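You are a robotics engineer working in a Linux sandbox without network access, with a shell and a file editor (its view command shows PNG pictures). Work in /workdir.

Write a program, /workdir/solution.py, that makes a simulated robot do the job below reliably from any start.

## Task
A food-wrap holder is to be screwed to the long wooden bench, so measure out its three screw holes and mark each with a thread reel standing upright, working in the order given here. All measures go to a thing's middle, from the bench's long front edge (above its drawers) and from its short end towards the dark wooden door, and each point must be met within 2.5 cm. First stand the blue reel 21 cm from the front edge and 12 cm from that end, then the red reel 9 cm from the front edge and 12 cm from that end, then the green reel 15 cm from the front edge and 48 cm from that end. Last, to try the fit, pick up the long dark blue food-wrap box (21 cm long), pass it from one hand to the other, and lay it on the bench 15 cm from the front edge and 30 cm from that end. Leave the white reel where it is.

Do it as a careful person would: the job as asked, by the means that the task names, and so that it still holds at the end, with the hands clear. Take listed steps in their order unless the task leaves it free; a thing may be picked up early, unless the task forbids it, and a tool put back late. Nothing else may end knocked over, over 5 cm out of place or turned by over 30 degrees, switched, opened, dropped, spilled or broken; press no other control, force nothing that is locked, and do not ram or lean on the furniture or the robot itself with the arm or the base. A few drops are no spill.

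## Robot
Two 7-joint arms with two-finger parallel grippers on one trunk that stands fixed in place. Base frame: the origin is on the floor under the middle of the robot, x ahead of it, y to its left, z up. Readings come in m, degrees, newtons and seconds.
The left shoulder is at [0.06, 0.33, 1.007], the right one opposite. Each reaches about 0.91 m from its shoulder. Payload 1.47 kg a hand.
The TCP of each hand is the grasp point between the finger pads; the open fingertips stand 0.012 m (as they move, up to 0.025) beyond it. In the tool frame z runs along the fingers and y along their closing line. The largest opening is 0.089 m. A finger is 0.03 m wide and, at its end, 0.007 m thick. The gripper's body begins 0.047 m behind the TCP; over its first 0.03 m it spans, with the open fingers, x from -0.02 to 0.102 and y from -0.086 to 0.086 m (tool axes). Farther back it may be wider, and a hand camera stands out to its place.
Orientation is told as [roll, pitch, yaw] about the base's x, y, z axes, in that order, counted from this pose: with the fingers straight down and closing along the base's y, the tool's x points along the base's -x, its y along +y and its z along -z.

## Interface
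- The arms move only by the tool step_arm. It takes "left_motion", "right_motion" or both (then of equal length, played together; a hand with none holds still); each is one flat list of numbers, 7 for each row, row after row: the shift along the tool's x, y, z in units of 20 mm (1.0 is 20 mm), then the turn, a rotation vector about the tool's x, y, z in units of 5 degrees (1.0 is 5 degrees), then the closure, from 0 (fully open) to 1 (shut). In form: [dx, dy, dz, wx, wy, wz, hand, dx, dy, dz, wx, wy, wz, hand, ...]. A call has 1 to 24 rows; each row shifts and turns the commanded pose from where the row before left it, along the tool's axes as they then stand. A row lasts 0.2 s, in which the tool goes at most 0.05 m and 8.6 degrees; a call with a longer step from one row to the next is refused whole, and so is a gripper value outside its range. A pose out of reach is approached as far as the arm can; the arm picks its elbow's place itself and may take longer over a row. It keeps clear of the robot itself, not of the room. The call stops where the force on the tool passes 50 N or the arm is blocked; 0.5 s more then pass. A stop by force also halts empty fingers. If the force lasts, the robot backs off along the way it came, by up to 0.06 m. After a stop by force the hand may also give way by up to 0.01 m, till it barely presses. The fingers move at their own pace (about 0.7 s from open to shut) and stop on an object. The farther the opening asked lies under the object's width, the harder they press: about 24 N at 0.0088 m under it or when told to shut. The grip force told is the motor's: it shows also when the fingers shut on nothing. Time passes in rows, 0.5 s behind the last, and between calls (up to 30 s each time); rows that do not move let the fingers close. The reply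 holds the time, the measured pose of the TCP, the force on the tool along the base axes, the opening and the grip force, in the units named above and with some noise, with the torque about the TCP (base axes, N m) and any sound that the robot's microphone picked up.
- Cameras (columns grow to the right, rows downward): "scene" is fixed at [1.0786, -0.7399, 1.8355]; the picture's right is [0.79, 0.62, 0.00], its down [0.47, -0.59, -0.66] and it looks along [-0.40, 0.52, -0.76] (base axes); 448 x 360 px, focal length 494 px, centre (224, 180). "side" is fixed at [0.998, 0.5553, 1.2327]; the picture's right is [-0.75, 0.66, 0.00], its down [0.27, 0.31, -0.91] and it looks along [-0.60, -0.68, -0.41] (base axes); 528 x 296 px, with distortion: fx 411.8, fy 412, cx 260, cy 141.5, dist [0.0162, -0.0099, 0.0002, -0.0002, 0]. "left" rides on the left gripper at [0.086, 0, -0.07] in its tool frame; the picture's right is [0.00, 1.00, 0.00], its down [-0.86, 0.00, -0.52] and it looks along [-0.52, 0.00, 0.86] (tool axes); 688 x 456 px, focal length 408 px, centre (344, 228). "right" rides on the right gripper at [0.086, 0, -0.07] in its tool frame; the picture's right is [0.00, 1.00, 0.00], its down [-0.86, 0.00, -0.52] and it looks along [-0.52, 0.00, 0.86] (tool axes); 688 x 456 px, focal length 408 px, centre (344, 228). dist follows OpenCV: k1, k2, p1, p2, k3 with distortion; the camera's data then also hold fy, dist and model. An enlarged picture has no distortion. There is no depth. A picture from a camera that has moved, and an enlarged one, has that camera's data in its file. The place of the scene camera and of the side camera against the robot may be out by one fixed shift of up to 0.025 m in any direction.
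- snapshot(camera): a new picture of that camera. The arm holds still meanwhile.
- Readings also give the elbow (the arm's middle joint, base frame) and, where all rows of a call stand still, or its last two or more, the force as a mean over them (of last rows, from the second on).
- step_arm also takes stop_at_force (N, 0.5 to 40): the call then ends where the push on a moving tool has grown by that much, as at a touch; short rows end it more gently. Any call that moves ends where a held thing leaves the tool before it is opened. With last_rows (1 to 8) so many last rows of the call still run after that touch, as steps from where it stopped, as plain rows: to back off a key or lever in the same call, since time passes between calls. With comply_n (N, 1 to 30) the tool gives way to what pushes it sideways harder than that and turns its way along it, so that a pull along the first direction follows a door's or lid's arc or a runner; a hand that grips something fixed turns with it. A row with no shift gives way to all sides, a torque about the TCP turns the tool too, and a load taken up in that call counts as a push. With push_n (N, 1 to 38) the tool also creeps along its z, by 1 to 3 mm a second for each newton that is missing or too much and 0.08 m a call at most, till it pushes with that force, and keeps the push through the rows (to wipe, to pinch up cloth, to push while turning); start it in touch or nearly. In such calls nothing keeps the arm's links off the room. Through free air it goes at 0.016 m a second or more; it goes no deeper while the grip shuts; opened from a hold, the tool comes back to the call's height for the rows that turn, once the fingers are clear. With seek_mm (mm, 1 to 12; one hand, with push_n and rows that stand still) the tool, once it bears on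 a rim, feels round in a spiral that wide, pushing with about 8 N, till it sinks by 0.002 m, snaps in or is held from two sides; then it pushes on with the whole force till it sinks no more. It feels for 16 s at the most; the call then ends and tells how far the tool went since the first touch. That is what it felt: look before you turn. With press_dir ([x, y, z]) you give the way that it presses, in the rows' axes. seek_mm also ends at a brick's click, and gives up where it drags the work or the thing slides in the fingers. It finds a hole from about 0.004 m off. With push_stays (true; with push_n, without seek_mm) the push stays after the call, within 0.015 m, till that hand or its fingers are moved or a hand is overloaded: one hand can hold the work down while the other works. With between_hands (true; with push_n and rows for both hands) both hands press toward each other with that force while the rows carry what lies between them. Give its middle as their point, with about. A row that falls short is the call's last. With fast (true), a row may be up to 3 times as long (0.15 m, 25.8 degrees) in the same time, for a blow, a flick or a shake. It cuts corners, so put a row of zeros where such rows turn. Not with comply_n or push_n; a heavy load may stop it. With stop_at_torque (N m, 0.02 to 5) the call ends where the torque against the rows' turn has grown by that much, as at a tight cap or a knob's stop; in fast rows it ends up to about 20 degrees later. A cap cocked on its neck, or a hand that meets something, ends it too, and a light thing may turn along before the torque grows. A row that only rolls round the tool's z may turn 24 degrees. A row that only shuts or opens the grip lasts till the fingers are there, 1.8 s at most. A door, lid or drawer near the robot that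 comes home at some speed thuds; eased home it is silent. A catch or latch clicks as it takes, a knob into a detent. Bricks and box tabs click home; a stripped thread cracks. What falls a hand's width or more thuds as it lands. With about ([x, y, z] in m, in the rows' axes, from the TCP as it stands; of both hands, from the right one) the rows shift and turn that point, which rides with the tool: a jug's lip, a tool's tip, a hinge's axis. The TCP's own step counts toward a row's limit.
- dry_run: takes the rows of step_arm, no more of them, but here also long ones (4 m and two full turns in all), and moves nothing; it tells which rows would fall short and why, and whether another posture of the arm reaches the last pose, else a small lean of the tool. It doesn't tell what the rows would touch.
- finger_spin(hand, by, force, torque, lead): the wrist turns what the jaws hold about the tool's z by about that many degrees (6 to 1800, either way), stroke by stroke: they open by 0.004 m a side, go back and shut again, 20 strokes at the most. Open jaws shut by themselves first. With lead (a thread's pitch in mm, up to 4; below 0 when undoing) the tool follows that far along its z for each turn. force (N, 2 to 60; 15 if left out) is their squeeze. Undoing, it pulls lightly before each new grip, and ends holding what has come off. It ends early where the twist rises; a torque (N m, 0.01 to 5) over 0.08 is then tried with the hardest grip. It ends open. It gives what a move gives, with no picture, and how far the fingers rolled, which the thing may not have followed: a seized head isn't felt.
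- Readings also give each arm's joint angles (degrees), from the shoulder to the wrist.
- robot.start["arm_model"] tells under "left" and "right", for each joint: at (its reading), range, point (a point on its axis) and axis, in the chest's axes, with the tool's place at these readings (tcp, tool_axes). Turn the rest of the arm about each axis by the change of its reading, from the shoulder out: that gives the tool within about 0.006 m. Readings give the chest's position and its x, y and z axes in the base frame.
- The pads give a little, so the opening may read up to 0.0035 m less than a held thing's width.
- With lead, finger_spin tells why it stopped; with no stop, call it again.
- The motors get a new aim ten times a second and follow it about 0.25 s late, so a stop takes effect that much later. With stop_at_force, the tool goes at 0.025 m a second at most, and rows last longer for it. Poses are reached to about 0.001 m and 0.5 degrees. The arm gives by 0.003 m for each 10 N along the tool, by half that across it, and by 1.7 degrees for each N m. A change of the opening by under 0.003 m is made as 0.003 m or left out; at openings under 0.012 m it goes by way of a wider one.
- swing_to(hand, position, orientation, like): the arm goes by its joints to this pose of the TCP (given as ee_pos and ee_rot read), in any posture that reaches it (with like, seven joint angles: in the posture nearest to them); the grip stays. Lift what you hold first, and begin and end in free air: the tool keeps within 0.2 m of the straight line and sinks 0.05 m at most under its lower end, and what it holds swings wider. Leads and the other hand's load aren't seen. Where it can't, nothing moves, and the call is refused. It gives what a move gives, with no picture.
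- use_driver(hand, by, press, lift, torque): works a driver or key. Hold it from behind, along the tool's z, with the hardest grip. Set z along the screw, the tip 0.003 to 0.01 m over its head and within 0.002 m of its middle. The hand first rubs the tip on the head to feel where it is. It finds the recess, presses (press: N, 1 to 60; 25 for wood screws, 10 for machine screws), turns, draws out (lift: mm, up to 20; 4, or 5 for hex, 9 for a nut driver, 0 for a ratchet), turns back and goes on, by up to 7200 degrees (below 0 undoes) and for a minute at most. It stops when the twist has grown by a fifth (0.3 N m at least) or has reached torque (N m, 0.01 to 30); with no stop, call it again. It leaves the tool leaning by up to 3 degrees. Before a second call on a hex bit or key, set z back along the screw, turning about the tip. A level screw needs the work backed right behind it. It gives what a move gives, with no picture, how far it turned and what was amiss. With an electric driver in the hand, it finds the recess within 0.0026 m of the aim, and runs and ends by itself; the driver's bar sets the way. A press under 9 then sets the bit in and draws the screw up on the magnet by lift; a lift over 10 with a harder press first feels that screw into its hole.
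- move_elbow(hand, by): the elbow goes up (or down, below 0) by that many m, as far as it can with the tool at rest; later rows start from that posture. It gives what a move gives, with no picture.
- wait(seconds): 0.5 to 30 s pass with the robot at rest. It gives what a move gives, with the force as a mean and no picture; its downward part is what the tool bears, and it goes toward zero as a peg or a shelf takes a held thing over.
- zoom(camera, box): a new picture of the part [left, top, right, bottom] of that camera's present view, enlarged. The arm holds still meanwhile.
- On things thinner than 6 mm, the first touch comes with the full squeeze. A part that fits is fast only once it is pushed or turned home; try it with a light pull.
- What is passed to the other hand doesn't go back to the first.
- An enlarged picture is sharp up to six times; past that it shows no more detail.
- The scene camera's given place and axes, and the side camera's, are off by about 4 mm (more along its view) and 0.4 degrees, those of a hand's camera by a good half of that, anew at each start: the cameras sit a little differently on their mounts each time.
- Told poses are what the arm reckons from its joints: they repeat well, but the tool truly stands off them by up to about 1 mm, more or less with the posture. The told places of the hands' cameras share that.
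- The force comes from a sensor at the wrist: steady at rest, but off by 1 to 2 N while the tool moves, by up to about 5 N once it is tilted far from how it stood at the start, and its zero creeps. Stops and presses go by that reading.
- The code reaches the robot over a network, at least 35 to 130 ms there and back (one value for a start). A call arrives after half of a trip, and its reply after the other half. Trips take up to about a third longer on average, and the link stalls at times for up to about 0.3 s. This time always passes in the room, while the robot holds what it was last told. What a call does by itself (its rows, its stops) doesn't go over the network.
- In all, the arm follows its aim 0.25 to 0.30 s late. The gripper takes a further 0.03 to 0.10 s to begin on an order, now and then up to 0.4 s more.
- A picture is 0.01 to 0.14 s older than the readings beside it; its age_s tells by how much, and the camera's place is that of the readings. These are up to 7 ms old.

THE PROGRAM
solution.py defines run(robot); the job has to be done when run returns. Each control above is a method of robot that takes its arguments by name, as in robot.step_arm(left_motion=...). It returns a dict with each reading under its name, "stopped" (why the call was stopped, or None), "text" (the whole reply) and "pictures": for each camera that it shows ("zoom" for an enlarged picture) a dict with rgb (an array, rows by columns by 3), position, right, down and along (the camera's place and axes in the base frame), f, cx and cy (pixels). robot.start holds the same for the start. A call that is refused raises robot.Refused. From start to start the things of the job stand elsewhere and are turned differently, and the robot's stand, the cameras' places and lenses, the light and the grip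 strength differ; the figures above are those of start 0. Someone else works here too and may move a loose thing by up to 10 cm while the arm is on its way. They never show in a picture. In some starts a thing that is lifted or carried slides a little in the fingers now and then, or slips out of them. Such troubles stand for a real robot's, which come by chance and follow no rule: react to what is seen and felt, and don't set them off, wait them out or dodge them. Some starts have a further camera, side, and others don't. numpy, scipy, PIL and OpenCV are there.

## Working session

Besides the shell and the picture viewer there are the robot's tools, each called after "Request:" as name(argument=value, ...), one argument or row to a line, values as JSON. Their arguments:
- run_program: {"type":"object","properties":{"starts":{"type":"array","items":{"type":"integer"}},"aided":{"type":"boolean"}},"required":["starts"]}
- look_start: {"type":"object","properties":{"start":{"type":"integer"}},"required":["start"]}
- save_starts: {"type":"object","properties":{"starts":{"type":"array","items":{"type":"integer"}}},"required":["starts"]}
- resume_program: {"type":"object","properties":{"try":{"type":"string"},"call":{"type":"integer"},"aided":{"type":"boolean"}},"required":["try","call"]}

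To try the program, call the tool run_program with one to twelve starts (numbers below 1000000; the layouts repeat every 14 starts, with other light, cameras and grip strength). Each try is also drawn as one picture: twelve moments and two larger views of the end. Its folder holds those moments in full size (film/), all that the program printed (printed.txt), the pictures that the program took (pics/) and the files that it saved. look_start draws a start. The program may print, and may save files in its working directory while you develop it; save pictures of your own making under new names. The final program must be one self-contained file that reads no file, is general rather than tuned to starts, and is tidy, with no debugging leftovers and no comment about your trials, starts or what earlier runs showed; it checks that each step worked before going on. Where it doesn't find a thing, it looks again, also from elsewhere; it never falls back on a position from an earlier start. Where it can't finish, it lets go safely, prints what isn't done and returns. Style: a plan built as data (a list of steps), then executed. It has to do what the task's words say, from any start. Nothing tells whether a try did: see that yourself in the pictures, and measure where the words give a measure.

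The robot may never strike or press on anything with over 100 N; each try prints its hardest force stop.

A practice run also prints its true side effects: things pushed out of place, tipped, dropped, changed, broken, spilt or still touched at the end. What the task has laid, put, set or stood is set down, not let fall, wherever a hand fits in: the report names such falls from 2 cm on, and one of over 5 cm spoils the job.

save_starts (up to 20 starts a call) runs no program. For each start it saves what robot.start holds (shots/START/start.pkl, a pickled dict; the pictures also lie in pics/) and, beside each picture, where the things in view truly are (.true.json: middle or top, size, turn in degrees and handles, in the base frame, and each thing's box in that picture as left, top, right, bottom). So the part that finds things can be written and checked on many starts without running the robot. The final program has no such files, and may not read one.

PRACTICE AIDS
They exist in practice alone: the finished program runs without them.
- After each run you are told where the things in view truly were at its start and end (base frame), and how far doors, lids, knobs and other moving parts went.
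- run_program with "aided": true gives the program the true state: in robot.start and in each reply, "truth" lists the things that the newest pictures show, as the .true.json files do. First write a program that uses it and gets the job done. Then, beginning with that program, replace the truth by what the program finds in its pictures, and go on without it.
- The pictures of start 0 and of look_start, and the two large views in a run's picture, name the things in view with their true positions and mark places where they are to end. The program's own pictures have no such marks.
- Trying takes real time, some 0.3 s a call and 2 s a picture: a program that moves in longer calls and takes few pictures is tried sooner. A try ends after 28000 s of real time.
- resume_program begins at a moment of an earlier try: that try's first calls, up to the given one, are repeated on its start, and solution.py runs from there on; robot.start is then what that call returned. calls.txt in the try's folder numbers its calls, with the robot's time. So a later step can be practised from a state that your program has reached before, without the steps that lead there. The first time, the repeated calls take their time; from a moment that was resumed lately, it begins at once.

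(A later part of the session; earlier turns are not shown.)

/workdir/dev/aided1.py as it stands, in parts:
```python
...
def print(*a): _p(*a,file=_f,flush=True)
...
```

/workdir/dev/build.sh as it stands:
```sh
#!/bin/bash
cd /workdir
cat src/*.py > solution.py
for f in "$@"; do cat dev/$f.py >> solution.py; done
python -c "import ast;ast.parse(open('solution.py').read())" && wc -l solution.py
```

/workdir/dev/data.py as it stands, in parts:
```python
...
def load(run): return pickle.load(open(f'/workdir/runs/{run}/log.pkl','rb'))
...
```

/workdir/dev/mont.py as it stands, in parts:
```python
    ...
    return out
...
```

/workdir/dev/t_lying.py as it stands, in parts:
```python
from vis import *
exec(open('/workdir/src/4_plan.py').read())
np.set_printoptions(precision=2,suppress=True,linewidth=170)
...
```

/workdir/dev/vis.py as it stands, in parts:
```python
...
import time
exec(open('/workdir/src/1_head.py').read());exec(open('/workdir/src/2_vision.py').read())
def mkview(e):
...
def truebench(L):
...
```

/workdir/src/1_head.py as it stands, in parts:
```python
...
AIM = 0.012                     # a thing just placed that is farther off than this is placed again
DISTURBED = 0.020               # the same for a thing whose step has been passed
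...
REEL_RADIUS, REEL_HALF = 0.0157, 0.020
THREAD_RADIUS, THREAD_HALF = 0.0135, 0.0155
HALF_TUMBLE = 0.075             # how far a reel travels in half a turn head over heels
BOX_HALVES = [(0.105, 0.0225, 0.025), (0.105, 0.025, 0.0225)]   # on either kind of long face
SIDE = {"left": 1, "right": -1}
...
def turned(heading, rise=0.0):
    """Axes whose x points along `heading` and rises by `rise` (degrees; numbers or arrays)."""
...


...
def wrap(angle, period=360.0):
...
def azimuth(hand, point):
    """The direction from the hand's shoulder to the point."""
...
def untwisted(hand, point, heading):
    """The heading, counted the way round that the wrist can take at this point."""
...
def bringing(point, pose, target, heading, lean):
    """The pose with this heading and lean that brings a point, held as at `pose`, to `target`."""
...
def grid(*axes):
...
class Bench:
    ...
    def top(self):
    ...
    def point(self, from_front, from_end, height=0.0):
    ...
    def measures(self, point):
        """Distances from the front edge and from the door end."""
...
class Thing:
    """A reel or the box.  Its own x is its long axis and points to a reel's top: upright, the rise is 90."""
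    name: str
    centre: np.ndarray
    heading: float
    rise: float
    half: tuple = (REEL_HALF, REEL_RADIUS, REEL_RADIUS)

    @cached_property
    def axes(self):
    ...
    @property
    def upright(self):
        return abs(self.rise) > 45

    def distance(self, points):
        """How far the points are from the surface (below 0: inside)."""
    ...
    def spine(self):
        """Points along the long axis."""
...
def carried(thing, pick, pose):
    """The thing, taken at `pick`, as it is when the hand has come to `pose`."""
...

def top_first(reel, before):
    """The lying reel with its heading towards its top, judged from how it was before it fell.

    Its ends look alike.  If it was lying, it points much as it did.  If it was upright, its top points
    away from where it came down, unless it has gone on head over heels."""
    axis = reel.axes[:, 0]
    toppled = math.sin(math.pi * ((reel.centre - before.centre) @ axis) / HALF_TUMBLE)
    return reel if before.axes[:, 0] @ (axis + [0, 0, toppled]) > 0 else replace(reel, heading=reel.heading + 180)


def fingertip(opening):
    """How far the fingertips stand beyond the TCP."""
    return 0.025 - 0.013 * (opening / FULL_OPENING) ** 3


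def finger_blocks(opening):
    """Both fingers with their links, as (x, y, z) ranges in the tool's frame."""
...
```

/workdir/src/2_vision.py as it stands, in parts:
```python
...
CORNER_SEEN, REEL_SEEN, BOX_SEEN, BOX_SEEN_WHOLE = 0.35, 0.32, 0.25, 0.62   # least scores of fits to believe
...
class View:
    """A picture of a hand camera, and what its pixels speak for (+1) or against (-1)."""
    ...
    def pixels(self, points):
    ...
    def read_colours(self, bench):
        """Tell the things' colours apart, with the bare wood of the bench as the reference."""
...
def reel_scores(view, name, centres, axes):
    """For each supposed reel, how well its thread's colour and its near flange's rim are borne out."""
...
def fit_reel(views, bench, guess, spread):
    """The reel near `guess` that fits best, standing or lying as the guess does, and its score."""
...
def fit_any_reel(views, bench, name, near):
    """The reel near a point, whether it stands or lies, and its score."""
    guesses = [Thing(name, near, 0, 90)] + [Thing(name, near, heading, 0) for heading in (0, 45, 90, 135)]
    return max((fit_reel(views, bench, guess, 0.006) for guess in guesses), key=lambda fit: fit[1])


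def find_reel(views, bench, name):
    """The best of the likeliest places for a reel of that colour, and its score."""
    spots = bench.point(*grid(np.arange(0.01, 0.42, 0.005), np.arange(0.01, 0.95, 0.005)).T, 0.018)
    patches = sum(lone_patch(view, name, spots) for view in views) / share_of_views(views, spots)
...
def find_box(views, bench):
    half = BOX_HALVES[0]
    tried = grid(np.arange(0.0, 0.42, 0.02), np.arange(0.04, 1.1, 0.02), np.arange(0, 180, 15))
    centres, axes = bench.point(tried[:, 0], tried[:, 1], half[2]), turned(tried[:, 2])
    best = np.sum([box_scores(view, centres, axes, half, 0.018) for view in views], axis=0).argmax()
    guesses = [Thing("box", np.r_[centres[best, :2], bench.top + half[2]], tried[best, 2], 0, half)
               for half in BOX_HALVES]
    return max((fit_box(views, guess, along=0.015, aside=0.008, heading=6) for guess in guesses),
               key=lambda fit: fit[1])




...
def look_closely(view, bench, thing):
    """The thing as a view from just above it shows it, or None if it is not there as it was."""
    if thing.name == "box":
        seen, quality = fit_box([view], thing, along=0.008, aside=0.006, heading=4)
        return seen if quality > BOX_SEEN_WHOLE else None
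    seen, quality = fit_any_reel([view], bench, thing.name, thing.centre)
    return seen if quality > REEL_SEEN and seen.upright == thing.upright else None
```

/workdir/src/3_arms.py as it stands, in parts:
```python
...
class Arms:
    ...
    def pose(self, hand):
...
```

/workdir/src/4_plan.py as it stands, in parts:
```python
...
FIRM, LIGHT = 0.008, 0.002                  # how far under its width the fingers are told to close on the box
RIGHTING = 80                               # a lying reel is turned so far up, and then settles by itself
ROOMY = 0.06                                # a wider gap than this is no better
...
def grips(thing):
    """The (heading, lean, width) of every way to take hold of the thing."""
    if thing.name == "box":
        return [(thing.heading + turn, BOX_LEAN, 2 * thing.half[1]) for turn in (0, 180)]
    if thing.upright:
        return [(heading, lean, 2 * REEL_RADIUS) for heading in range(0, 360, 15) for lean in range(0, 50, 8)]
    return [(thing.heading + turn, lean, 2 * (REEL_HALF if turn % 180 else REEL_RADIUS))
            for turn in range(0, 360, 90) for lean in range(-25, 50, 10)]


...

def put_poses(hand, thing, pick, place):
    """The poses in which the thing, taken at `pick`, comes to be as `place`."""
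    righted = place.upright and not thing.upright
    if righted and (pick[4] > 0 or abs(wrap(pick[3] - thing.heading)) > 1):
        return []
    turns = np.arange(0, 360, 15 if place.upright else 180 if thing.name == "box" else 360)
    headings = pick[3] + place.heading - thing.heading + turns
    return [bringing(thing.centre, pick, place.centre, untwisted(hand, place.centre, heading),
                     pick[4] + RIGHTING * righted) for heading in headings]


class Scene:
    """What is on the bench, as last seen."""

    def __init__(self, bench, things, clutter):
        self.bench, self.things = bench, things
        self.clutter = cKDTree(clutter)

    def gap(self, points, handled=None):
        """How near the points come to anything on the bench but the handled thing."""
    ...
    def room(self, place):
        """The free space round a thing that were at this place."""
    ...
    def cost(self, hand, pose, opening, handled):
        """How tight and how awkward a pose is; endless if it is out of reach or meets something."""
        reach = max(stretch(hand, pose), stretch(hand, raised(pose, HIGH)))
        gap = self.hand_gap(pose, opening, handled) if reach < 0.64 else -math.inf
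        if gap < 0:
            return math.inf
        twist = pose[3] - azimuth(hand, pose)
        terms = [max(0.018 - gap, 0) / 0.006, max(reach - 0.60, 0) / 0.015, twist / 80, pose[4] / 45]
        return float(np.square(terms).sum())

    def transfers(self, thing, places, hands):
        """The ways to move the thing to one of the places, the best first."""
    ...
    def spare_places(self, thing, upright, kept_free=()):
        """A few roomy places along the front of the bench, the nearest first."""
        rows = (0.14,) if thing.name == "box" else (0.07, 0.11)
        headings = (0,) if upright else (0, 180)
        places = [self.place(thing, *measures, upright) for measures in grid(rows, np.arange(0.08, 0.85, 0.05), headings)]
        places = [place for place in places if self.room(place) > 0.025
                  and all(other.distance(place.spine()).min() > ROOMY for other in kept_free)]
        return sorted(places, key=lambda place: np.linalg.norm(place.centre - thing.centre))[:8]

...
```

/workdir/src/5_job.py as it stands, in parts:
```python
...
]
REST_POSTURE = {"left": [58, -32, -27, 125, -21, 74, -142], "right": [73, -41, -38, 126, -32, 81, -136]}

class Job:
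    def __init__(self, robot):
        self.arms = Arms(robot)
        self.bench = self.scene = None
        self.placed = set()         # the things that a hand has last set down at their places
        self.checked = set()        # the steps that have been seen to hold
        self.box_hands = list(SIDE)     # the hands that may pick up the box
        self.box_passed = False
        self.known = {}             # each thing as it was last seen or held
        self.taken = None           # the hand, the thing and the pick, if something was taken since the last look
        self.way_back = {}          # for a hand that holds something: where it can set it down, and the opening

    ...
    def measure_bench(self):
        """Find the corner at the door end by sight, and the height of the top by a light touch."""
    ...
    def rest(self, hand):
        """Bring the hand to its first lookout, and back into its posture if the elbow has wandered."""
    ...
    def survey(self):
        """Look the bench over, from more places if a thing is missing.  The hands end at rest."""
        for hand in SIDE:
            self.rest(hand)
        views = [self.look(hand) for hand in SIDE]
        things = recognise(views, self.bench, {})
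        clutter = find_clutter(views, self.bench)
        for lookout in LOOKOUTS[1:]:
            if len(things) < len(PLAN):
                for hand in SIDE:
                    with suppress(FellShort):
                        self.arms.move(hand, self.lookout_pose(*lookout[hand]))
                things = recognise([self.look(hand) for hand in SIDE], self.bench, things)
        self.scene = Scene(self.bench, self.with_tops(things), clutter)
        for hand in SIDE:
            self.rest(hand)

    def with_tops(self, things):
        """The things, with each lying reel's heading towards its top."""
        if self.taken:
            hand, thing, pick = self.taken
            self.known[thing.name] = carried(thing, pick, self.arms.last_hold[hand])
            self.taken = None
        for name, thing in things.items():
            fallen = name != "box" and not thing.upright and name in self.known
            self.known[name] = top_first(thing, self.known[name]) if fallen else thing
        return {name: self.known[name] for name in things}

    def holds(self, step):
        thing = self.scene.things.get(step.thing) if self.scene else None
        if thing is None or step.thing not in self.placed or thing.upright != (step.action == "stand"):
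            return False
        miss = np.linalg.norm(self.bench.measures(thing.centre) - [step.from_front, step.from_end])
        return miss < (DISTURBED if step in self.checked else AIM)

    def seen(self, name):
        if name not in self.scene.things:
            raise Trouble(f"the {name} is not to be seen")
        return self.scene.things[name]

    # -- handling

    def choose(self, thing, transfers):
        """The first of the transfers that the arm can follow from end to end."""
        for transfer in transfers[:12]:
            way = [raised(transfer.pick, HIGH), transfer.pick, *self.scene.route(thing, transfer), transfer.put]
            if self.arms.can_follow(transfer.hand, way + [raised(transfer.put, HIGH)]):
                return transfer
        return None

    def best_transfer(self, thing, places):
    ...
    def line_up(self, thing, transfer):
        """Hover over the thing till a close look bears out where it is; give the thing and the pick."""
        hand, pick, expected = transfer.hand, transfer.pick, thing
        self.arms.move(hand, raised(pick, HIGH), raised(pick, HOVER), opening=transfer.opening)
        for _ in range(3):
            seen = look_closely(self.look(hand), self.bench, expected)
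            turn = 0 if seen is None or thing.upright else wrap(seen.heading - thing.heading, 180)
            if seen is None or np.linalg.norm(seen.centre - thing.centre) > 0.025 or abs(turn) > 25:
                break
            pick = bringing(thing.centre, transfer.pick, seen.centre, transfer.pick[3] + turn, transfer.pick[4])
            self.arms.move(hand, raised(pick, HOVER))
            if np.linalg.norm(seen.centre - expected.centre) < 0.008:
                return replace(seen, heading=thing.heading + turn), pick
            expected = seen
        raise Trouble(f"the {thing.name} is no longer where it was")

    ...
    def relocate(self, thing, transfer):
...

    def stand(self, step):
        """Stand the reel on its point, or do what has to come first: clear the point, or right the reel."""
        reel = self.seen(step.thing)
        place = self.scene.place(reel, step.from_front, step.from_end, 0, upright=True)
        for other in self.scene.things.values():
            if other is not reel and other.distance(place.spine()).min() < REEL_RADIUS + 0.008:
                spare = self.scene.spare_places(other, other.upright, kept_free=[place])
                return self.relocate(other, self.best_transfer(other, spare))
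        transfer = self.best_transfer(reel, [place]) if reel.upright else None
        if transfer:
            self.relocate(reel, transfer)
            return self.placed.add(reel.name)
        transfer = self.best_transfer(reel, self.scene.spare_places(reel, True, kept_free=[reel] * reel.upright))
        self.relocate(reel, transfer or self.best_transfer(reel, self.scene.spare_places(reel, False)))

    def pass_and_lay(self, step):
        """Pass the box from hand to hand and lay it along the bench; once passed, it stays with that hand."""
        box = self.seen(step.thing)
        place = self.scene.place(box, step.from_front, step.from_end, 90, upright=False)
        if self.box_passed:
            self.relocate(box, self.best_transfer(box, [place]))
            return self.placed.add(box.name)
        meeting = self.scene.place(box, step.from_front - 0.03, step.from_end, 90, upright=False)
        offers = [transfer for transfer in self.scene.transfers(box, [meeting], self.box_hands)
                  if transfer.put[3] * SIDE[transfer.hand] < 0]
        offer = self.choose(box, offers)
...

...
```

```bash
cd /workdir/dev; cat data.py; cat > t1.py <<'E'
from vis import *
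L=load('012_start4');B=truebench(L);ims=[]
for i in (11,12,13):
    e=L[i];v=mkview(e).read_colours(B);x,y=v.pixels(np.array([.706,.264,.816])).astype(int);print(x,y)
    r=45 if i<13 else 100
    for im in (e['pic']['rgb'][...,::-1],cv2.cvtColor(np.uint8(v.evidence['green reel']*127+128),cv2.COLOR_GRAY2BGR)):
        im=cv2.copyMakeBorder(im,300,300,300,300,0)[y+300-r:y+300+r,x+300-r:x+300+r]
        if im.shape[:2]==(2*r,2*r): ims.append(cv2.resize(im,(300,300),interpolation=cv2.INTER_CUBIC))
cv2.imwrite('a.png',np.hstack(ims))
vs=[mkview(L[i]).read_colours(B) for i in (11,12)]
for h in range(0,180,15):
    t,q=fit_reel(vs,B,Thing('green reel',np.array([.706,.264,.816]),h,0),.003)
    c=np.array([[.706,.264,.8157]]);print(h,round(t.heading),round(q,2),[round(float(reel_scores(v,'green reel',c,turned(np.array([h]),0)[...,0])[0]),2) for v in vs])
E
python t1.py
```

```text
import pickle,glob,numpy as np,cv2,sys
sys.path.insert(0,'/workdir/dev');sys.path.insert(0,'/workdir')
from mont import mont
def load(run): return pickle.load(open(f'/workdir/runs/{run}/log.pkl','rb'))
def lab(e,t):
    im=e['pic']['rgb'][:,:,::-1].copy();cv2.putText(im,t,(5,25),0,.8,(0,255,255),2);return imTraceback (most recent call last):
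  File "/workdir/dev/t1.py", line 2, in <module>
    L=load('012_start4');B=truebench(L);ims=[]
  File "/workdir/dev/data.py", line 4, in load
    def load(run): return pickle.load(open(f'/workdir/runs/{run}/log.pkl','rb'))
                                      ~~~~^^^^^^^^^^^^^^^^^^^^^^^^^^^^^^^^^^^^^
FileNotFoundError: [Errno 2] No such file or directory: '/workdir/runs/012_start4/log.pkl'
```

View /workdir/dev/a.png

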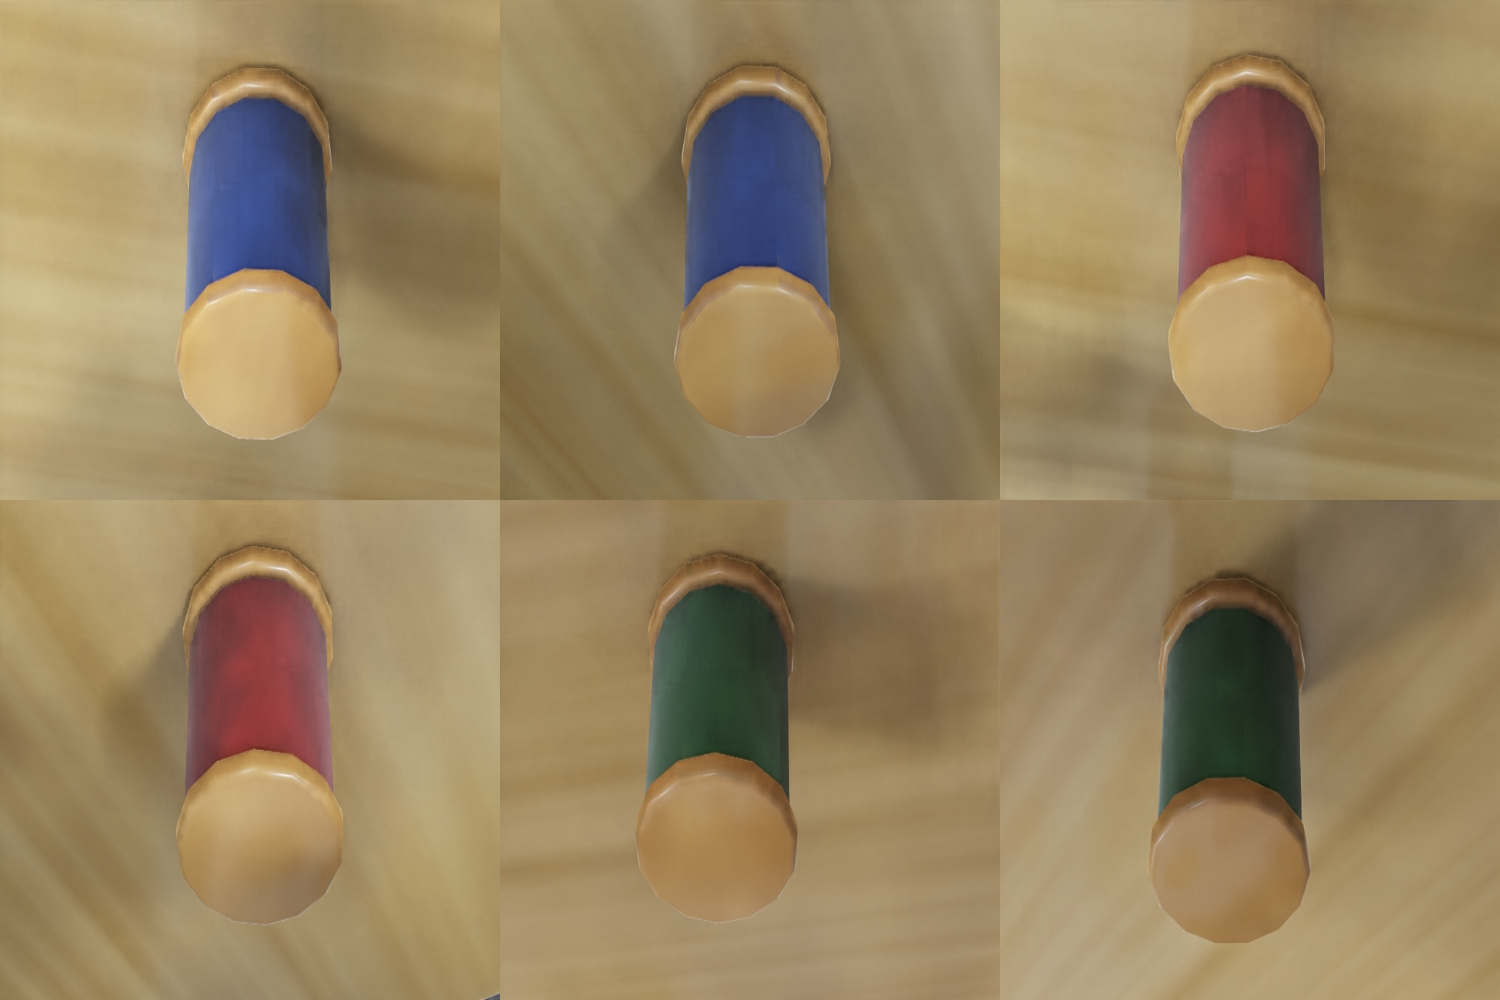

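```bash
cd /workdir/dev; ls ../runs/012_start4/pics | sed -n 21,32p | tr '\n' ' '; f=$(ls ../runs/012_start4/pics/*.json | sed -n 12p); head -c 600 $f; echo; cat >> vis.py <<'E'
import json
def picviews(run):
    out=[]
    for f in sorted(glob.glob(f'/workdir/runs/{run}/pics/*.json'),key=lambda f:int(f.split('/')[-1].split('_')[0])):
        if f.endswith('true.json') or not ('left' in f or 'right' in f): continue
        p=json.load(open(f));p['rgb']=cv2.imread(f[:-4]+'png')[...,::-1].copy();out.append(p)
    return out
def pview(p,opening=0):
    C=np.array([p['right'],p['down'],p['along']]).T;c=np.array([[0,1,0],[-.857,0,-.515],[-.515,0,.857]]).T
    R=C@c.T;return View(p,np.array(p['position'])-R@[.086,0,-.07],R,opening)
E
cat > t1.py <<'E'
from vis import *
P=picviews('012_start4');B=Bench(np.array([.52,.37,.8]),0.);ims=[]
for i in (11,12,13):
    v=pview(P[i],.057*(i==13)).read_colours(B);x,y=v.pixels(np.array([.706,.264,.816])).astype(int);print(x,y)
    r=45 if i<13 else 100
    for im in (P[i]['rgb'][...,::-1],cv2.cvtColor(np.uint8(v.evidence['green reel']*127+128),cv2.COLOR_GRAY2BGR)):
        im=cv2.copyMakeBorder(im,300,300,300,300,0)[max(y+300-r,0):y+300+r,max(x+300-r,0):x+300+r]
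        if im.shape[:2]==(2*r,2*r): ims.append(cv2.resize(im,(250,250),interpolation=cv2.INTER_CUBIC))
cv2.imwrite('a.png',np.hstack(ims))
vs=[pview(P[i]).read_colours(B) for i in (11,12)]
for h in range(0,180,15):
    t,q=fit_reel(vs,B,Thing('green reel',np.array([.706,.264,.816]),h,0),.003)
    c=np.array([[.706,.264,.8157]]);print(h,round(t.heading),round(q,2),[round(float(reel_scores(v,'green reel',c,turned(np.array([h]),0)[...,0])[0]),2) for v in vs])
E
python t1.py
```

```text
050_left.json 050_left.png 066_left.json 066_left.png 067_right.json 067_right.png 101_left.json 101_left.png 102_right.json 102_right.png 148_left.json 148_left.png {"position": [0.3689, 0.1978, 1.1349], "right": [-0.006, 1.0, 0.0027], "down": [0.6934, 0.0022, 0.7205], "along": [0.7205, 0.0062, -0.6934], "f": 407.9, "cx": 344.0, "cy": 228.0, "age_s": 0.03}
401 230
780 230
401 230
0 15 -0.56 [-0.61, 0.0]
15 15 -0.56 [-0.6, 0.0]
30 12 -0.57 [-0.66, 0.0]
45 15 -0.56 [-0.72, 0.0]
60 11 -0.55 [-0.84, 0.0]
75 15 -0.56 [-0.94, 0.0]
90 15 -0.56 [-0.99, 0.0]
105 192 -0.55 [-0.99, 0.0]
120 189 -0.55 [-0.96, 0.0]
135 190 -0.55 [-0.89, 0.0]
150 190 -0.55 [-0.78, 0.0]
165 187 -0.55 [-0.67, 0.0]
```

```bash
cd /workdir; ls runs/012_start4/pics/*.png | wc -l; ls runs/012_start4/pics/*.png | xargs -n1 basename | tr '\n' ' '; awk '$2>284 && $2<301' runs/012_start4/calls.txt | tr '\n' ';'
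```

```text
39
000_left.png 000_right.png 000_scene.png 000_side.png 002_left.png 005_left.png 016_left.png 017_right.png 044_left.png 045_right.png 050_left.png 066_left.png 067_right.png 101_left.png 102_right.png 148_left.png 149_right.png 154_left.png 159_left.png 160_right.png 166_left.png 171_left.png 172_right.png 177_left.png 182_left.png 183_right.png 189_left.png 193_left.png 194_right.png 200_left.png 204_left.png 205_right.png 211_left.png 216_left.png 217_right.png 238_left.png 239_right.png 290_left.png 291_right.png 116 285.2 s step_arm;117 285.2 s snapshot;118 285.4 s snapshot;119 287.8 s dry_run;120 293.3 s step_arm;121 298.9 s step_arm;122 299.8 s step_arm;123 299.8 s snapshot;
```

```bash
cd /workdir/dev; sed -i "s/if f.endswith('true.json') or/if f.endswith('true.json') or '\/000_' in f or/" vis.py; python t1.py
```

```text
401 230
780 230
339 203
0 -17 0.56 [0.32, 0.0]
15 -16 0.57 [0.14, 0.0]
30 -17 0.56 [0.01, 0.0]
45 -17 0.56 [-0.15, 0.0]
60 87 0.31 [-0.14, 0.0]
75 163 0.56 [-0.15, 0.0]
90 163 0.56 [0.03, 0.0]
105 163 0.56 [0.16, 0.0]
120 163 0.56 [0.3, 0.0]
135 164 0.57 [0.36, 0.0]
150 163 0.56 [0.45, 0.0]
165 164 0.56 [0.53, 0.0]
```

View /workdir/dev/a.png

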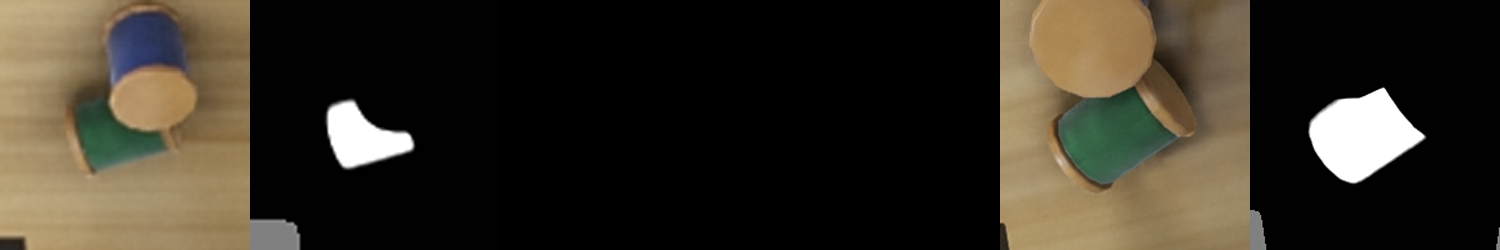

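```bash
cd /workdir; n=$(grep -n "row 19 (left hand): the held" runs/012_start0/dbg.txt | grep TROUBLE | head -1 | cut -d: -f1); sed -n "$((n-3)),$((n+95))p" runs/012_start0/dbg.txt | grep -E "truth|TROUBLE|choose|green reel|stopped" | cut -c1-150; echo ------; n=$(grep -n "row 12 (left hand): the held" runs/012_start10/dbg.txt | grep TROUBLE | head -1 | cut -d: -f1); sed -n "$((n-3)),$((n+85))p" runs/012_start10/dbg.txt | grep -E "truth|TROUBLE|choose|green reel|transfers|dry" | cut -c1-150
```

```text
        truth green thread reel [0.678, 0.049, 0.815] 170.0 90
 439.1 step_ l [0.672, 0.008, 0.891] [-30.0, 16.0] op 0.0271 0.1 F [0.6, 0.3, -1.2] q [40, 37, -16, 83, 14, 44, -10] stopped in row 19 (left hand): th
!!! TROUBLE stopped in row 19 (left hand): the held thing left the tool
  > find_reel green reel: green reel [0.68, 0.046, 0.815] h73 r0 q0.81 (0.2s)
  > choose None (1.9s)
  > choose left 0.066 [0.676, 0.047, 0.832, -17.134, 15.0] [0.58, -0.006, 0.832, -89.9, 15.0] (0.1s)
  > look_closely green reel [0.677, 0.046, 0.815] h84 r0 (0.1s)
        truth green thread reel [0.581, -0.013, 0.875] 91.0 90
        truth green thread reel [0.581, -0.014, 0.815] 90.0 90
 474.4 step_ l [0.581, -0.006, 0.831] [-90.0, 15.0] op 0.04 23.8 F [0.1, -0.3, -0.1] q [24, 32, 5, 97, 14, 43, -70] stopped in row 18 (left hand): the
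  > find_reel green reel: green reel [0.583, -0.017, 0.815] h-2 r0 q0.89 (0.3s)
  > choose right 0.057 [0.584, -0.017, 0.83, -2.188, -5.0] [0.568, -0.017, 0.823, 30.1, 75.0] (0.1s)
  > look_closely green reel [0.583, -0.018, 0.815] h1 r0 (0.1s)
        truth green thread reel [0.635, 0.044, 0.815] 121.0 90
 501.5 step_ r [0.577, -0.011, 0.889] [30.0, 20.0] op 0.0 19.9 F [-0.2, -0.8, -0.2] q [47, 19, -16, 112, 9, 28, -5] stopped in row 15 (right hand): th
!!! TROUBLE stopped in row 15 (right hand): the held thing left the tool
  > find_reel green reel: green reel [0.637, 0.041, 0.815] h28 r0 q0.71 (0.2s)
  > choose left 0.057 [0.638, 0.042, 0.83, 27.533, -5.0] [0.566, 0.044, 0.823, -14.9, 75.0] (0.1s)
  > look_closely green reel [0.635, 0.041, 0.815] h31 r0 (0.1s)
        truth green thread reel [0.584, 0.039, 0.875] 23.0 123
        truth green thread reel [0.581, 0.04, 0.881] 8.0 168
        truth green thread reel [0.581, 0.039, 0.83] 8.0 168
 535.5 step_ l [0.566, 0.044, 0.832] [-15.0, 75.0] op 0.0295 24.5 F [1.6, 0.6, 0.3] q [77, 58, -39, 134, 25, -61, 32] stopped in row 15 (left hand): t
 536.5 step_ l [0.566, 0.043, 0.832] [-15.0, 75.0] op 0.0295 23.4 F [1.8, 1.2, 1.0] q [77, 58, -39, 134, 25, -61, 32] stopped in row 2 (left hand): th
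        truth green thread reel [0.577, 0.04, 0.82] 7.0 180
------
        truth green thread reel [0.623, 0.108, 0.815] 68.0 90
!!! TROUBLE stopped in row 12 (left hand): the held thing left the tool
  > find_reel green reel: green reel [0.625, 0.106, 0.815] h-23 r0 q0.86 (0.3s)
  > transfers 128 (0.5s)
   dry right hand would fall short: row 2, 3, 4, 5, 6, 7 (row 2: the arm would meet the other arm; short by 0.005 m and 0.0 degrees; another posture o
   dry right hand would fall short: row 2, 3, 4, 5, 6, 7 (row 2: the arm would meet the other arm; short by 0.005 m and 0.0 degrees; another posture o
   dry right hand would fall short: row 2, 3, 4, 5, 6, 7 (row 2: the arm would meet the other arm; short by 0.005 m and 0.0 degrees; another posture o
   dry right hand would fall short: row 2, 3, 4, 5, 6, 7 (row 2: the arm would meet the other arm; short by 0.005 m and 0.0 degrees; another posture o
   dry right hand would fall short: row 2, 3, 4, 5, 6, 7 (row 2: the arm would meet the other arm; short by 0.005 m and 0.0 degrees; another posture o
   dry right hand would fall short: row 2, 3, 4, 5, 6, 7, 8 (row 2: the arm would meet the other arm; short by 0.005 m and 0.0 degrees; another postur
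   dry right hand would fall short: row 2, 3, 4, 5, 6, 7, 8 (row 2: the arm would meet the other arm; short by 0.005 m and 0.0 degrees; another postur
   dry right hand would fall short: row 2, 3, 4, 5, 6, 7 (row 2: the arm would meet the other arm; short by 0.005 m and 0.0 degrees; another posture o
   dry right hand would fall short: row 2, 3, 4, 5, 6, 7 (row 2: the arm would meet the other arm; short by 0.005 m and 0.0 degrees; another posture o
   dry left hand would fall short: row 10 (row 10: the arm is stretched; short by 0.006 m and 32.0 degrees; another posture of the arm reaches the las
   dry left hand would fall short: row 10 (row 10: the arm is stretched; short by 0.008 m and 45.0 degrees; another posture of the arm reaches the las
   dry right hand would fall short: row 2, 3, 4, 5, 6, 7 (row 2: the arm would meet the other arm; short by 0.005 m and 0.0 degrees; another posture o
  > choose None (2.0s)
  > transfers 202 (0.2s)
   dry every row is in reach
  > choose left 0.057 [0.624, 0.107, 0.83, -23.364, 5.0] [0.629, 0.091, 0.83, -0.3, 5.0] (0.1s)
  > look_closely green reel [0.624, 0.111, 0.815] h159 r0 (0.1s)
        truth green thread reel [0.632, 0.091, 0.875] 89.0 91
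        truth green thread reel [0.631, 0.09, 0.815] 90.0 90
  > find_reel green reel: green reel [0.632, 0.088, 0.815] h-1 r0 q0.95 (0.3s)
  > transfers 160 (0.6s)
   dry right hand would fall short: row 6, 7, 8 (row 6: the arm would meet the other arm; short by 0.009 m and 52.0 degrees; another posture of the ar
   dry right hand would fall short: row 5, 6, 7, 8 (row 5: the arm would meet the other arm; short by 0.001 m and 8.0 degrees; another posture of the 
   dry right hand would fall short: row 5, 6, 7 (row 5: the arm would meet the other arm; short by 0.012 m and 28.0 degrees; another posture of the ar
   dry right hand would fall short: row 5, 6, 7, 8 (row 5: the arm would meet the other arm; short by 0.003 m and 8.0 degrees; another posture of the 
   dry right hand would fall short: row 5, 6, 7, 8 (row 5: the arm would meet the other arm; short by 0.001 m and 7.0 degrees; another posture of the 
   dry right hand would fall short: row 5, 6, 7 (row 5: the arm would meet the other arm; short by 0.017 m and 35.0 degrees; another posture of the ar
   dry right hand would fall short: row 5, 6, 7, 8 (row 5: the arm would meet the other arm; short by 0.007 m and 16.0 degrees; another posture of the
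   dry right hand would fall short: row 5, 6, 7, 8, 11 (row 5: the arm would meet the other arm; short by 0.001 m and 13.0 degrees; no clear posture r
   dry right hand would fall short: row 5, 6, 7 (row 5: the arm would meet the other arm; short by 0.03 m and 36.0 degrees; another posture of the arm
   dry right hand would fall short: row 5, 6, 7, 8 (row 5: the arm would meet the other arm; short by 0.012 m and 16.0 degrees; another posture of the
   dry right hand would fall short: row 5, 6, 7 (row 5: the arm would meet the other arm; short by 0.035 m and 41.0 degrees; another posture of the ar
   dry right hand would fall short: row 5, 6, 7, 8, 9, 10, 11 (row 5: the arm would meet the other arm; short by 0.016 m and 22.0 degrees; another pos
  > choose None (1.8s)
  > transfers 186 (0.1s)
   dry every row is in reach
  > choose left 0.057 [0.63, 0.088, 0.83, -1.326, 5.0] [0.629, 0.091, 0.83, -0.3, 5.0] (0.1s)
  > look_closely green reel [0.63, 0.092, 0.815] h1 r0 (0.1s)
        truth green thread reel [0.632, 0.09, 0.875] 90.0 90
        truth green thread reel [0.631, 0.09, 0.815] 90.0 90
```

```bash
cd /workdir; grep -n "truth" runs/012_start4/dbg.txt | grep -E " 9[0-9]$| 8[0-9]$| [1-7][0-9]$"; python - <<'E'
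import pickle,numpy as np
np.set_printoptions(precision=3,suppress=True,linewidth=200)
print(pickle.load(open('runs/012_start4/slips.pkl','rb'))[17])
E
```

```text
48:        truth red thread reel [0.621, 0.066, 0.815] 140.0 90
69:        truth red thread reel [0.631, 0.088, 0.877] 60.0 90
71:        truth red thread reel [0.63, 0.089, 0.88] 38.0 10
73:        truth red thread reel [0.631, 0.088, 0.829] 38.0 10
183:        truth green thread reel [0.706, 0.264, 0.816] -156.0 90
439:        truth blue thread reel [0.686, 0.201, 0.815] 134.0 90
{'grip': 0.0, 'pace': 0.02, 'n': 'blue reel', 'lean': np.float64(8.0), 'tilt0': 0, 'pick': array([  0.617,   0.001,   0.83 , -30.   ,   8.   ]), 'centre': array([0.618, 0.   , 0.819]), 'put': array([ 0.698,  0.258,  0.83 , 30.2  ,  8.   ]), 'put_err': np.float64(0.05965542092869915), 'put_tilt': 90}
```

```bash
cd /workdir; python - <<'E'
def sub(f,a,b):
    s=open(f).read();assert s.count(a)==1,(f,a,s.count(a));open(f,'w').write(s.replace(a,b))
h='src/1_head.py'
s=open(h).read()
i=s.index("def top_first");j=s.index("def fingertip")
s=s[:i]+'''def top_first(reel, before):
    """The reel with its axis towards its top.  Its ends look alike, so this is judged from how it was before.

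    A reel that falls, or falls over, turns head over heels towards where it goes."""
    axis, way = reel.axes[:, 0], (reel.centre - before.centre) * [1, 1, 0]
    if reel.on_end == before.on_end and before.centre[2] - reel.centre[2] < 0.015:
        way = np.zeros(3)           # it has not fallen
    elif not reel.on_end:
        way = (way @ axis) * axis   # the rest of its way it has rolled
    tumble = Rotation.from_rotvec(np.cross([0, 0, math.pi / HALF_TUMBLE], way))
    if tumble.apply(before.axes[:, 0]) @ axis > 0:
        return reel
    return replace(reel, heading=reel.heading + 180, rise=-reel.rise)


'''+s[j:]
s=s.replace("HALF_TUMBLE = 0.075 ","HALF_TUMBLE = 0.087 ")
s=s.replace('''    def upright(self):
        return abs(self.rise) > 45
''','''    def on_end(self):
        return abs(self.rise) > 45
''')
open(h,'w').write(s)
for f in ('src/2_vision.py','src/4_plan.py','src/5_job.py'):
    s=open(f).read().replace('.upright','.on_end');open(f,'w').write(s)
E
grep -n "upright\|on_end" src/[245]*.py
```

```text
src/2_vision.py:184:    height = bench.top + (REEL_HALF if guess.on_end else REEL_RADIUS)
src/2_vision.py:192:    (x, y, heading), quality = climb(score, start, [spread, spread, 0 if guess.on_end else 15])
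src/2_vision.py:293:    return seen if quality > REEL_SEEN and seen.on_end == thing.on_end else None
src/4_plan.py:44:    if thing.on_end:
src/4_plan.py:56:    over_middle = height - (REEL_HALF if thing.on_end else REEL_RADIUS)
src/4_plan.py:62:    righted = place.on_end and not thing.on_end
src/4_plan.py:65:    turns = np.arange(0, 360, 15 if place.on_end else 180 if thing.name == "box" else 360)
src/4_plan.py:123:    def place(self, thing, from_front, from_end, heading, upright):
src/4_plan.py:125:        centre = self.bench.point(from_front, from_end, thing.half[0 if upright else 2])
src/4_plan.py:126:        return replace(thing, centre=centre, heading=self.bench.heading + heading, rise=90 if upright else 0)
src/4_plan.py:128:    def spare_places(self, thing, upright, kept_free=()):
src/4_plan.py:131:        headings = (0,) if upright else (0, 180)
src/4_plan.py:132:        places = [self.place(thing, *measures, upright) for measures in grid(rows, np.arange(0.08, 0.85, 0.05), headings)]
src/4_plan.py:152:                    below = self.place(thing, u, v, thing.heading + heading - pick[3], thing.on_end)
src/5_job.py:94:            fallen = name != "box" and not thing.on_end and name in self.known
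src/5_job.py:100:        if thing is None or step.thing not in self.placed or thing.on_end != (step.action == "stand"):
src/5_job.py:130:            turn = 0 if seen is None or thing.on_end else wrap(seen.heading - thing.heading, 180)
src/5_job.py:217:        place = self.scene.place(reel, step.from_front, step.from_end, 0, upright=True)
src/5_job.py:220:                spare = self.scene.spare_places(other, other.on_end, kept_free=[place])
src/5_job.py:222:        transfer = self.best_transfer(reel, [place]) if reel.on_end else None
src/5_job.py:226:        transfer = self.best_transfer(reel, self.scene.spare_places(reel, True, kept_free=[reel] * reel.on_end))
src/5_job.py:232:        place = self.scene.place(box, step.from_front, step.from_end, 90, upright=False)
src/5_job.py:236:        meeting = self.scene.place(box, step.from_front - 0.03, step.from_end, 90, upright=False)
```

```bash
cd /workdir; python - <<'E'
def sub(f,a,b):
    s=open(f).read();assert s.count(a)==1,(f,a,s.count(a));open(f,'w').write(s.replace(a,b))
def cut(f,a,b,new):
    s=open(f).read();i=s.index(a);j=s.index(b,i);open(f,'w').write(s[:i]+new+s[j:])
sub('src/1_head.py',"Its own x is its long axis and points to a reel's top: upright, the rise is 90.","Its own x is its long axis, and on a reel points to the top.")
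sub('src/1_head.py',"HALF_TUMBLE = ","UPRIGHT, LYING, UPSIDE_DOWN = 90, 0, -90                        # the rise of a thing at rest\nHALF_TUMBLE = ")
v='src/2_vision.py'
sub(v,"guesses = [Thing(name, near, 0, 90)] + [Thing(name, near, heading, 0) for heading in (0, 45, 90, 135)]","guesses = [Thing(name, near, 0, UPRIGHT)] + [Thing(name, near, heading, LYING) for heading in (0, 45, 90, 135)]")
sub(v,"tried[best, 2], 0, half)","tried[best, 2], LYING, half)")
sub(v,"or None if it is not there as it was.","or None if it is not there.")
sub(v,"if quality > REEL_SEEN and seen.on_end == thing.on_end else None","if quality > REEL_SEEN else None")
sub(v,"               key=lambda fit: fit[1])\n\n\n\n\n","               key=lambda fit: fit[1])\n\n\n")
p='src/4_plan.py'
sub(p,"RIGHTING = 80                               # a lying reel is turned so far up, and then settles by itself","TIP = 80                                    # a reel is tipped so far, and settles the rest of a quarter turn")
sub(p,"for heading in range(0, 360, 15) for lean in range(0, 50, 8)]","for heading in range(0, 360, 15) for lean in leans]")
sub(p,"    if thing.on_end:\n","    if thing.on_end:\n        leans = range(0 if thing.rise == UPRIGHT else -24, 50, 8)\n")
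cut(p,"def put_poses","class Scene",'''def put_poses(hand, thing, pick, place):
    """The poses in which the thing, taken at `pick`, comes to be as `place`.

    Leaning the hand further tips a reel up: the end that is down, or ahead, comes ahead, or to the top."""
    tipped = place.rise > thing.rise
    if tipped and (pick[4] > 0 or not thing.on_end and abs(wrap(pick[3] - thing.heading)) > 1):
        return []
    alike = np.arange(0, 360, 15 if place.on_end else 180 if thing.name == "box" else 360)
    headings = place.heading + alike + (0 if tipped else pick[3] - thing.heading)
    centre = place.centre + [0, 0, 0.004 * tipped]
    return [bringing(thing.centre, pick, centre, untwisted(hand, centre, heading), pick[4] + TIP * tipped)
            for heading in headings]


''')
sub(p,'''        twist = pose[3] - azimuth(hand, pose)
        terms = [max(0.018 - gap, 0) / 0.006, max(reach - 0.60, 0) / 0.015, twist / 80, pose[4] / 45]
''','''        twist, crossing = pose[3] - azimuth(hand, pose), max(-SIDE[hand] * pose[1], 0)
        terms = [max(0.018 - gap, 0) / 0.006, max(reach - 0.60, 0) / 0.015, twist / 80, pose[4] / 45, crossing / 0.08]
''')
cut(p,"    def place(self","        places = [place for place in places",'''    def place(self, thing, from_front, from_end, heading, rise):
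        """The thing as it would rest at these measures."""
        centre = self.bench.point(from_front, from_end, thing.half[2 if rise == LYING else 0])
        return replace(thing, centre=centre, heading=self.bench.heading + heading, rise=rise)

    def spare_places(self, thing, rise, kept_free=()):
        """A few roomy places along the front of the bench, the nearest first.

        A reel lies handiest with its top to the robot; tipped from its head, it lies the other way round."""
        rows = (0.14,) if thing.name == "box" else (0.07, 0.11)
        heading = 0 if thing.rise == UPSIDE_DOWN else 180
        places = [self.place(thing, u, v, heading, rise) for u, v in grid(rows, np.arange(0.08, 0.85, 0.05))]
''')
sub(p,"thing.heading + heading - pick[3], thing.on_end)","thing.heading + heading - pick[3], thing.rise)")
j='src/5_job.py'
sub(j,"        self.known = {}             # each thing as it was last seen or held","        self.known = {}             # each thing as it was last held or surely seen")
cut(j,"        self.scene = Scene(self.bench, self.with_tops","    def seen(self",'''        if self.taken:
            hand, thing, pick = self.taken
            self.known[thing.name], self.taken = carried(thing, pick, self.arms.last_hold[hand]), None
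        self.scene = Scene(self.bench, {name: self.judge(thing) for name, thing in things.items()}, clutter)
        for hand in SIDE:
            self.rest(hand)

    def judge(self, thing, closely=False):
        """A thing just seen, in the light of what is known: a reel gets its top, and a close look overrules."""
        if thing.name == "box":
            return thing
        before = self.known.get(thing.name, thing)
        if not closely and before.rise == LYING and np.linalg.norm(before.centre - thing.centre) < 0.012:
            return before
        thing = top_first(thing, before)
        if closely or thing.on_end:
            self.known[thing.name] = thing
        return thing

    def holds(self, step):
        thing = self.scene.things.get(step.thing) if self.scene else None
        if thing is None or step.thing not in self.placed or thing.rise != RISE[step.action]:
            return False
        miss = np.linalg.norm(self.bench.measures(thing.centre) - [step.from_front, step.from_end])
        return miss < (DISTURBED if step in self.checked else AIM)

''')
sub(j,"REST_POSTURE = ",'RISE = {"stand": UPRIGHT, "pass and lay": LYING}\nREST_POSTURE = ')
sub(j,'''        """The first of the transfers that the arm can follow from end to end."""
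        for transfer in transfers[:12]:
''','''        """The first transfer that the arm can follow from end to end, skipping more and more of like ones."""
        ranks = np.unique(np.geomspace(1, len(transfers), 24).astype(int)) if transfers else []
        for transfer in (transfers[rank - 1] for rank in ranks):
''')
sub(j,'''            turn = 0 if seen is None or thing.on_end else wrap(seen.heading - thing.heading, 180)
            if seen is None or np.linalg.norm(seen.centre - thing.centre) > 0.025 or abs(turn) > 25:
                break
''','''            if seen is None:
                break
            seen = self.judge(seen, closely=True)
            turn = 0 if thing.on_end else wrap(seen.heading - thing.heading)
            if seen.rise != thing.rise or np.linalg.norm(seen.centre - thing.centre) > 0.025 or abs(turn) > 25:
                break
''')
sub(j,"is no longer where it was","is not as it seemed from afar")
cut(j,"    def stand(self","    def pass_and_lay",'''    def stand(self, step):
        """Stand the reel on its point, or do what has to come first: clear the point, or get the reel upright."""
        reel = self.seen(step.thing)
        place = self.scene.place(reel, step.from_front, step.from_end, 0, UPRIGHT)
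        for other in self.scene.things.values():
            if other is not reel and other.distance(place.spine()).min() < REEL_RADIUS + 0.008:
                return self.put_aside(other, kept_free=place)
        places = [place] if reel.rise == UPRIGHT else self.scene.spare_places(reel, reel.rise + 90)
        transfer = self.best_transfer(reel, places)
        if transfer is None:
            return self.put_aside(reel, kept_free=reel)
        self.relocate(reel, transfer)
        if transfer.place is place:
            self.placed.add(reel.name)

    def put_aside(self, thing, kept_free):
        self.relocate(thing, self.best_transfer(thing, self.scene.spare_places(thing, thing.rise, [kept_free])))

''')
s=open(j).read().replace("upright=False","LYING");open(j,'w').write(s)
E
cat > dev/probe_dry.py <<'E'


def run(robot):
    job=Job(robot);job.measure_bench();job.survey();S=job.scene;B=job.bench;rng=np.random.default_rng(int(abs(robot.start['left_ee_pos'][0])*1e4));n=[0]
    cf=job.arms.can_follow
    def cf2(*a): n[0]+=1;return cf(*a)
    job.arms.can_follow=cf2;out=[]
    for k in range(30):
        while 1:
            m=[rng.uniform(.03,.27),rng.uniform(.06,.65),rng.uniform(-180,180)]
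            t=S.place(S.things['blue reel'],*m,-90 if k%3==0 else 0)
            if S.room(t)>.004:break
        s=f"{m[0]:.2f},{m[1]:.2f},{m[2]:.0f},r{t.rise}:"
        for step in range(6):
            if t.rise==90:break
            n[0]=0;T=job.best_transfer(t,S.spare_places(t,t.rise+90));s+=f" {'tip' if T else 'x'}{n[0]}"
            if T is None:
                n[0]=0;T=job.best_transfer(t,S.spare_places(t,t.rise,[t]));s+=f" {'move' if T else 'STUCK'}{n[0]}"
                if T is None:break
            t=T.place;s+=T.hand[0]
        out.append(s)
    open('dry.txt','w').write('\n'.join(out)+'\n')
E
dev/build.sh debug probe_dry
```

```text
1192 solution.py
```

Request:
run_program(
  starts=[10,11],
  aided=true,
)

```text
start 10: the program ran to its end; ended at 68 s after 144 calls; force stops 0; side effects: none; picture: runs/013_start10/film.png
truly, at the start (base frame, m): blue thread reel middle [0.708, 0.007, 0.82], turned 1.0 degrees; front edge strip top [0.647, -0.58, 0.8], turned -90.0 degrees; red thread reel middle [0.62, -0.01, 0.82], turned 180.0 degrees; green thread reel middle [0.642, 0.058, 0.82], turned 91.0 degrees; food wrap box middle [0.733, -0.265, 0.825], turned 180.0 degrees
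truly, at the end (base frame, m): blue thread reel middle [0.708, 0.007, 0.82], turned 1.0 degrees; front edge strip top [0.647, -0.58, 0.8], turned -90.0 degrees; red thread reel middle [0.62, -0.01, 0.82], turned 180.0 degrees; green thread reel middle [0.642, 0.058, 0.82], turned 91.0 degrees; food wrap box middle [0.733, -0.265, 0.825], turned 180.0 degrees
truly, parts that move: spoon drawer slides from 0 (shut) to 320 (open) mm: 0 at the start, 0 to 0 on the way, 0 at the end

start 11: the program ran to its end; ended at 50 s after 56 calls; force stops 0; side effects: none; picture: runs/013_start11/film.png
truly, at the start (base frame, m): blue thread reel middle [0.689, 0.0, 0.82], turned 85.0 degrees; front edge strip top [0.597, -0.58, 0.8], turned -90.0 degrees; red thread reel middle [0.597, 0.007, 0.82], turned -172.0 degrees; green thread reel middle [0.618, 0.076, 0.82], turned -89.0 degrees; food wrap box middle [0.648, -0.168, 0.825], turned 180.0 degrees
truly, at the end (base frame, m): blue thread reel middle [0.689, 0.0, 0.82], turned 85.0 degrees; front edge strip top [0.597, -0.58, 0.8], turned -90.0 degrees; red thread reel middle [0.597, 0.007, 0.82], turned -172.0 degrees; green thread reel middle [0.618, 0.076, 0.82], turned -89.0 degrees; food wrap box middle [0.648, -0.168, 0.825], turned 180.0 degrees
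truly, parts that move: spoon drawer slides from 0 (shut) to 320 (open) mm: 0 at the start, 0 to 0 on the way, 0 at the end
```

```bash
cd /workdir; paste runs/013_start10/dry.txt runs/013_start11/dry.txt | column -t -s$'\t'
```

```text
bash: column: command not found
```

```bash
cd /workdir; paste runs/013_start10/dry.txt runs/013_start11/dry.txt; grep "dry" runs/013_start10/dbg.txt | grep -v "every row" | sed 's/.*(row [0-9]*: //; s/;.*//' | sort | uniq -c
```

```text
0.25,0.24,-163,r-90: tip14l tip1l	0.08,0.11,-21,r-90: tip1l tip1l
0.07,0.52,23,r0: tip1r	0.26,0.37,-81,r0: x0 move1l tip1l
0.20,0.27,-101,r0: x0 move1l tip3l	0.18,0.19,7,r0: tip1l
0.21,0.60,147,r-90: tip1r tip1r	0.14,0.43,-126,r-90: tip1r tip1r
0.22,0.38,23,r0: x0 move1l tip1l	0.14,0.24,40,r0: tip1l
0.19,0.23,-61,r0: x0 move1l tip1l	0.03,0.21,166,r0: tip1l
0.21,0.32,167,r-90: tip14l tip1l	0.06,0.39,96,r-90: tip1r tip1r
0.13,0.51,-164,r0: tip5r	0.18,0.45,153,r0: tip1r
0.19,0.43,-33,r0: x0 move1r tip2r	0.12,0.25,70,r0: tip1l
0.22,0.43,106,r-90: tip12r tip1r	0.06,0.37,83,r-90: tip1r tip1r
0.19,0.54,-46,r0: x0 move1r tip1r	0.16,0.47,-80,r0: tip1r
0.24,0.34,173,r0: x0 move1l tip3l	0.27,0.43,-157,r0: tip1r
0.18,0.23,-63,r-90: tip12l tip1l	0.26,0.60,62,r-90: tip1r tip1r
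0.24,0.44,-94,r0: x0 move1r tip2r	0.17,0.09,-153,r0: tip1l
0.20,0.13,-112,r0: tip1l	0.08,0.37,-57,r0: x0 move1l tip1l
0.13,0.11,-70,r-90: tip1l tip1l	0.07,0.09,-93,r-90: tip1l tip1l
0.23,0.31,173,r0: tip1l	0.04,0.37,55,r0: tip1r
0.05,0.43,125,r0: tip1r	0.15,0.14,-172,r0: tip1l
0.22,0.55,-173,r-90: tip3r tip1r	0.04,0.20,-157,r-90: tip1l tip1l
0.11,0.48,-102,r0: tip1r	0.13,0.24,-89,r0: tip1l
0.19,0.33,-92,r0: x0 move1l tip3l	0.04,0.51,81,r0: x0 move1r tip1r
0.12,0.08,28,r-90: tip1l tip1l	0.25,0.13,127,r-90: tip1l tip1l
0.22,0.38,-171,r0: x0 move1r tip3r	0.06,0.12,-115,r0: tip1l
0.04,0.62,-112,r0: tip1r	0.17,0.21,79,r0: tip1l
0.10,0.27,106,r-90: tip1l tip1l	0.14,0.41,-38,r-90: tip1r tip1r
0.25,0.16,-126,r0: tip1l	0.06,0.41,-21,r0: tip1l
0.15,0.26,82,r0: tip10l	0.11,0.14,-79,r0: tip1l
0.21,0.35,-149,r-90: tip10l tip1l	0.27,0.11,114,r-90: tip1l tip1l
0.19,0.10,-179,r0: tip1l	0.13,0.16,-153,r0: tip1l
0.18,0.50,39,r0: x0 move1r tip1r	0.08,0.09,133,r0: tip1l
     82 the arm is stretched
```

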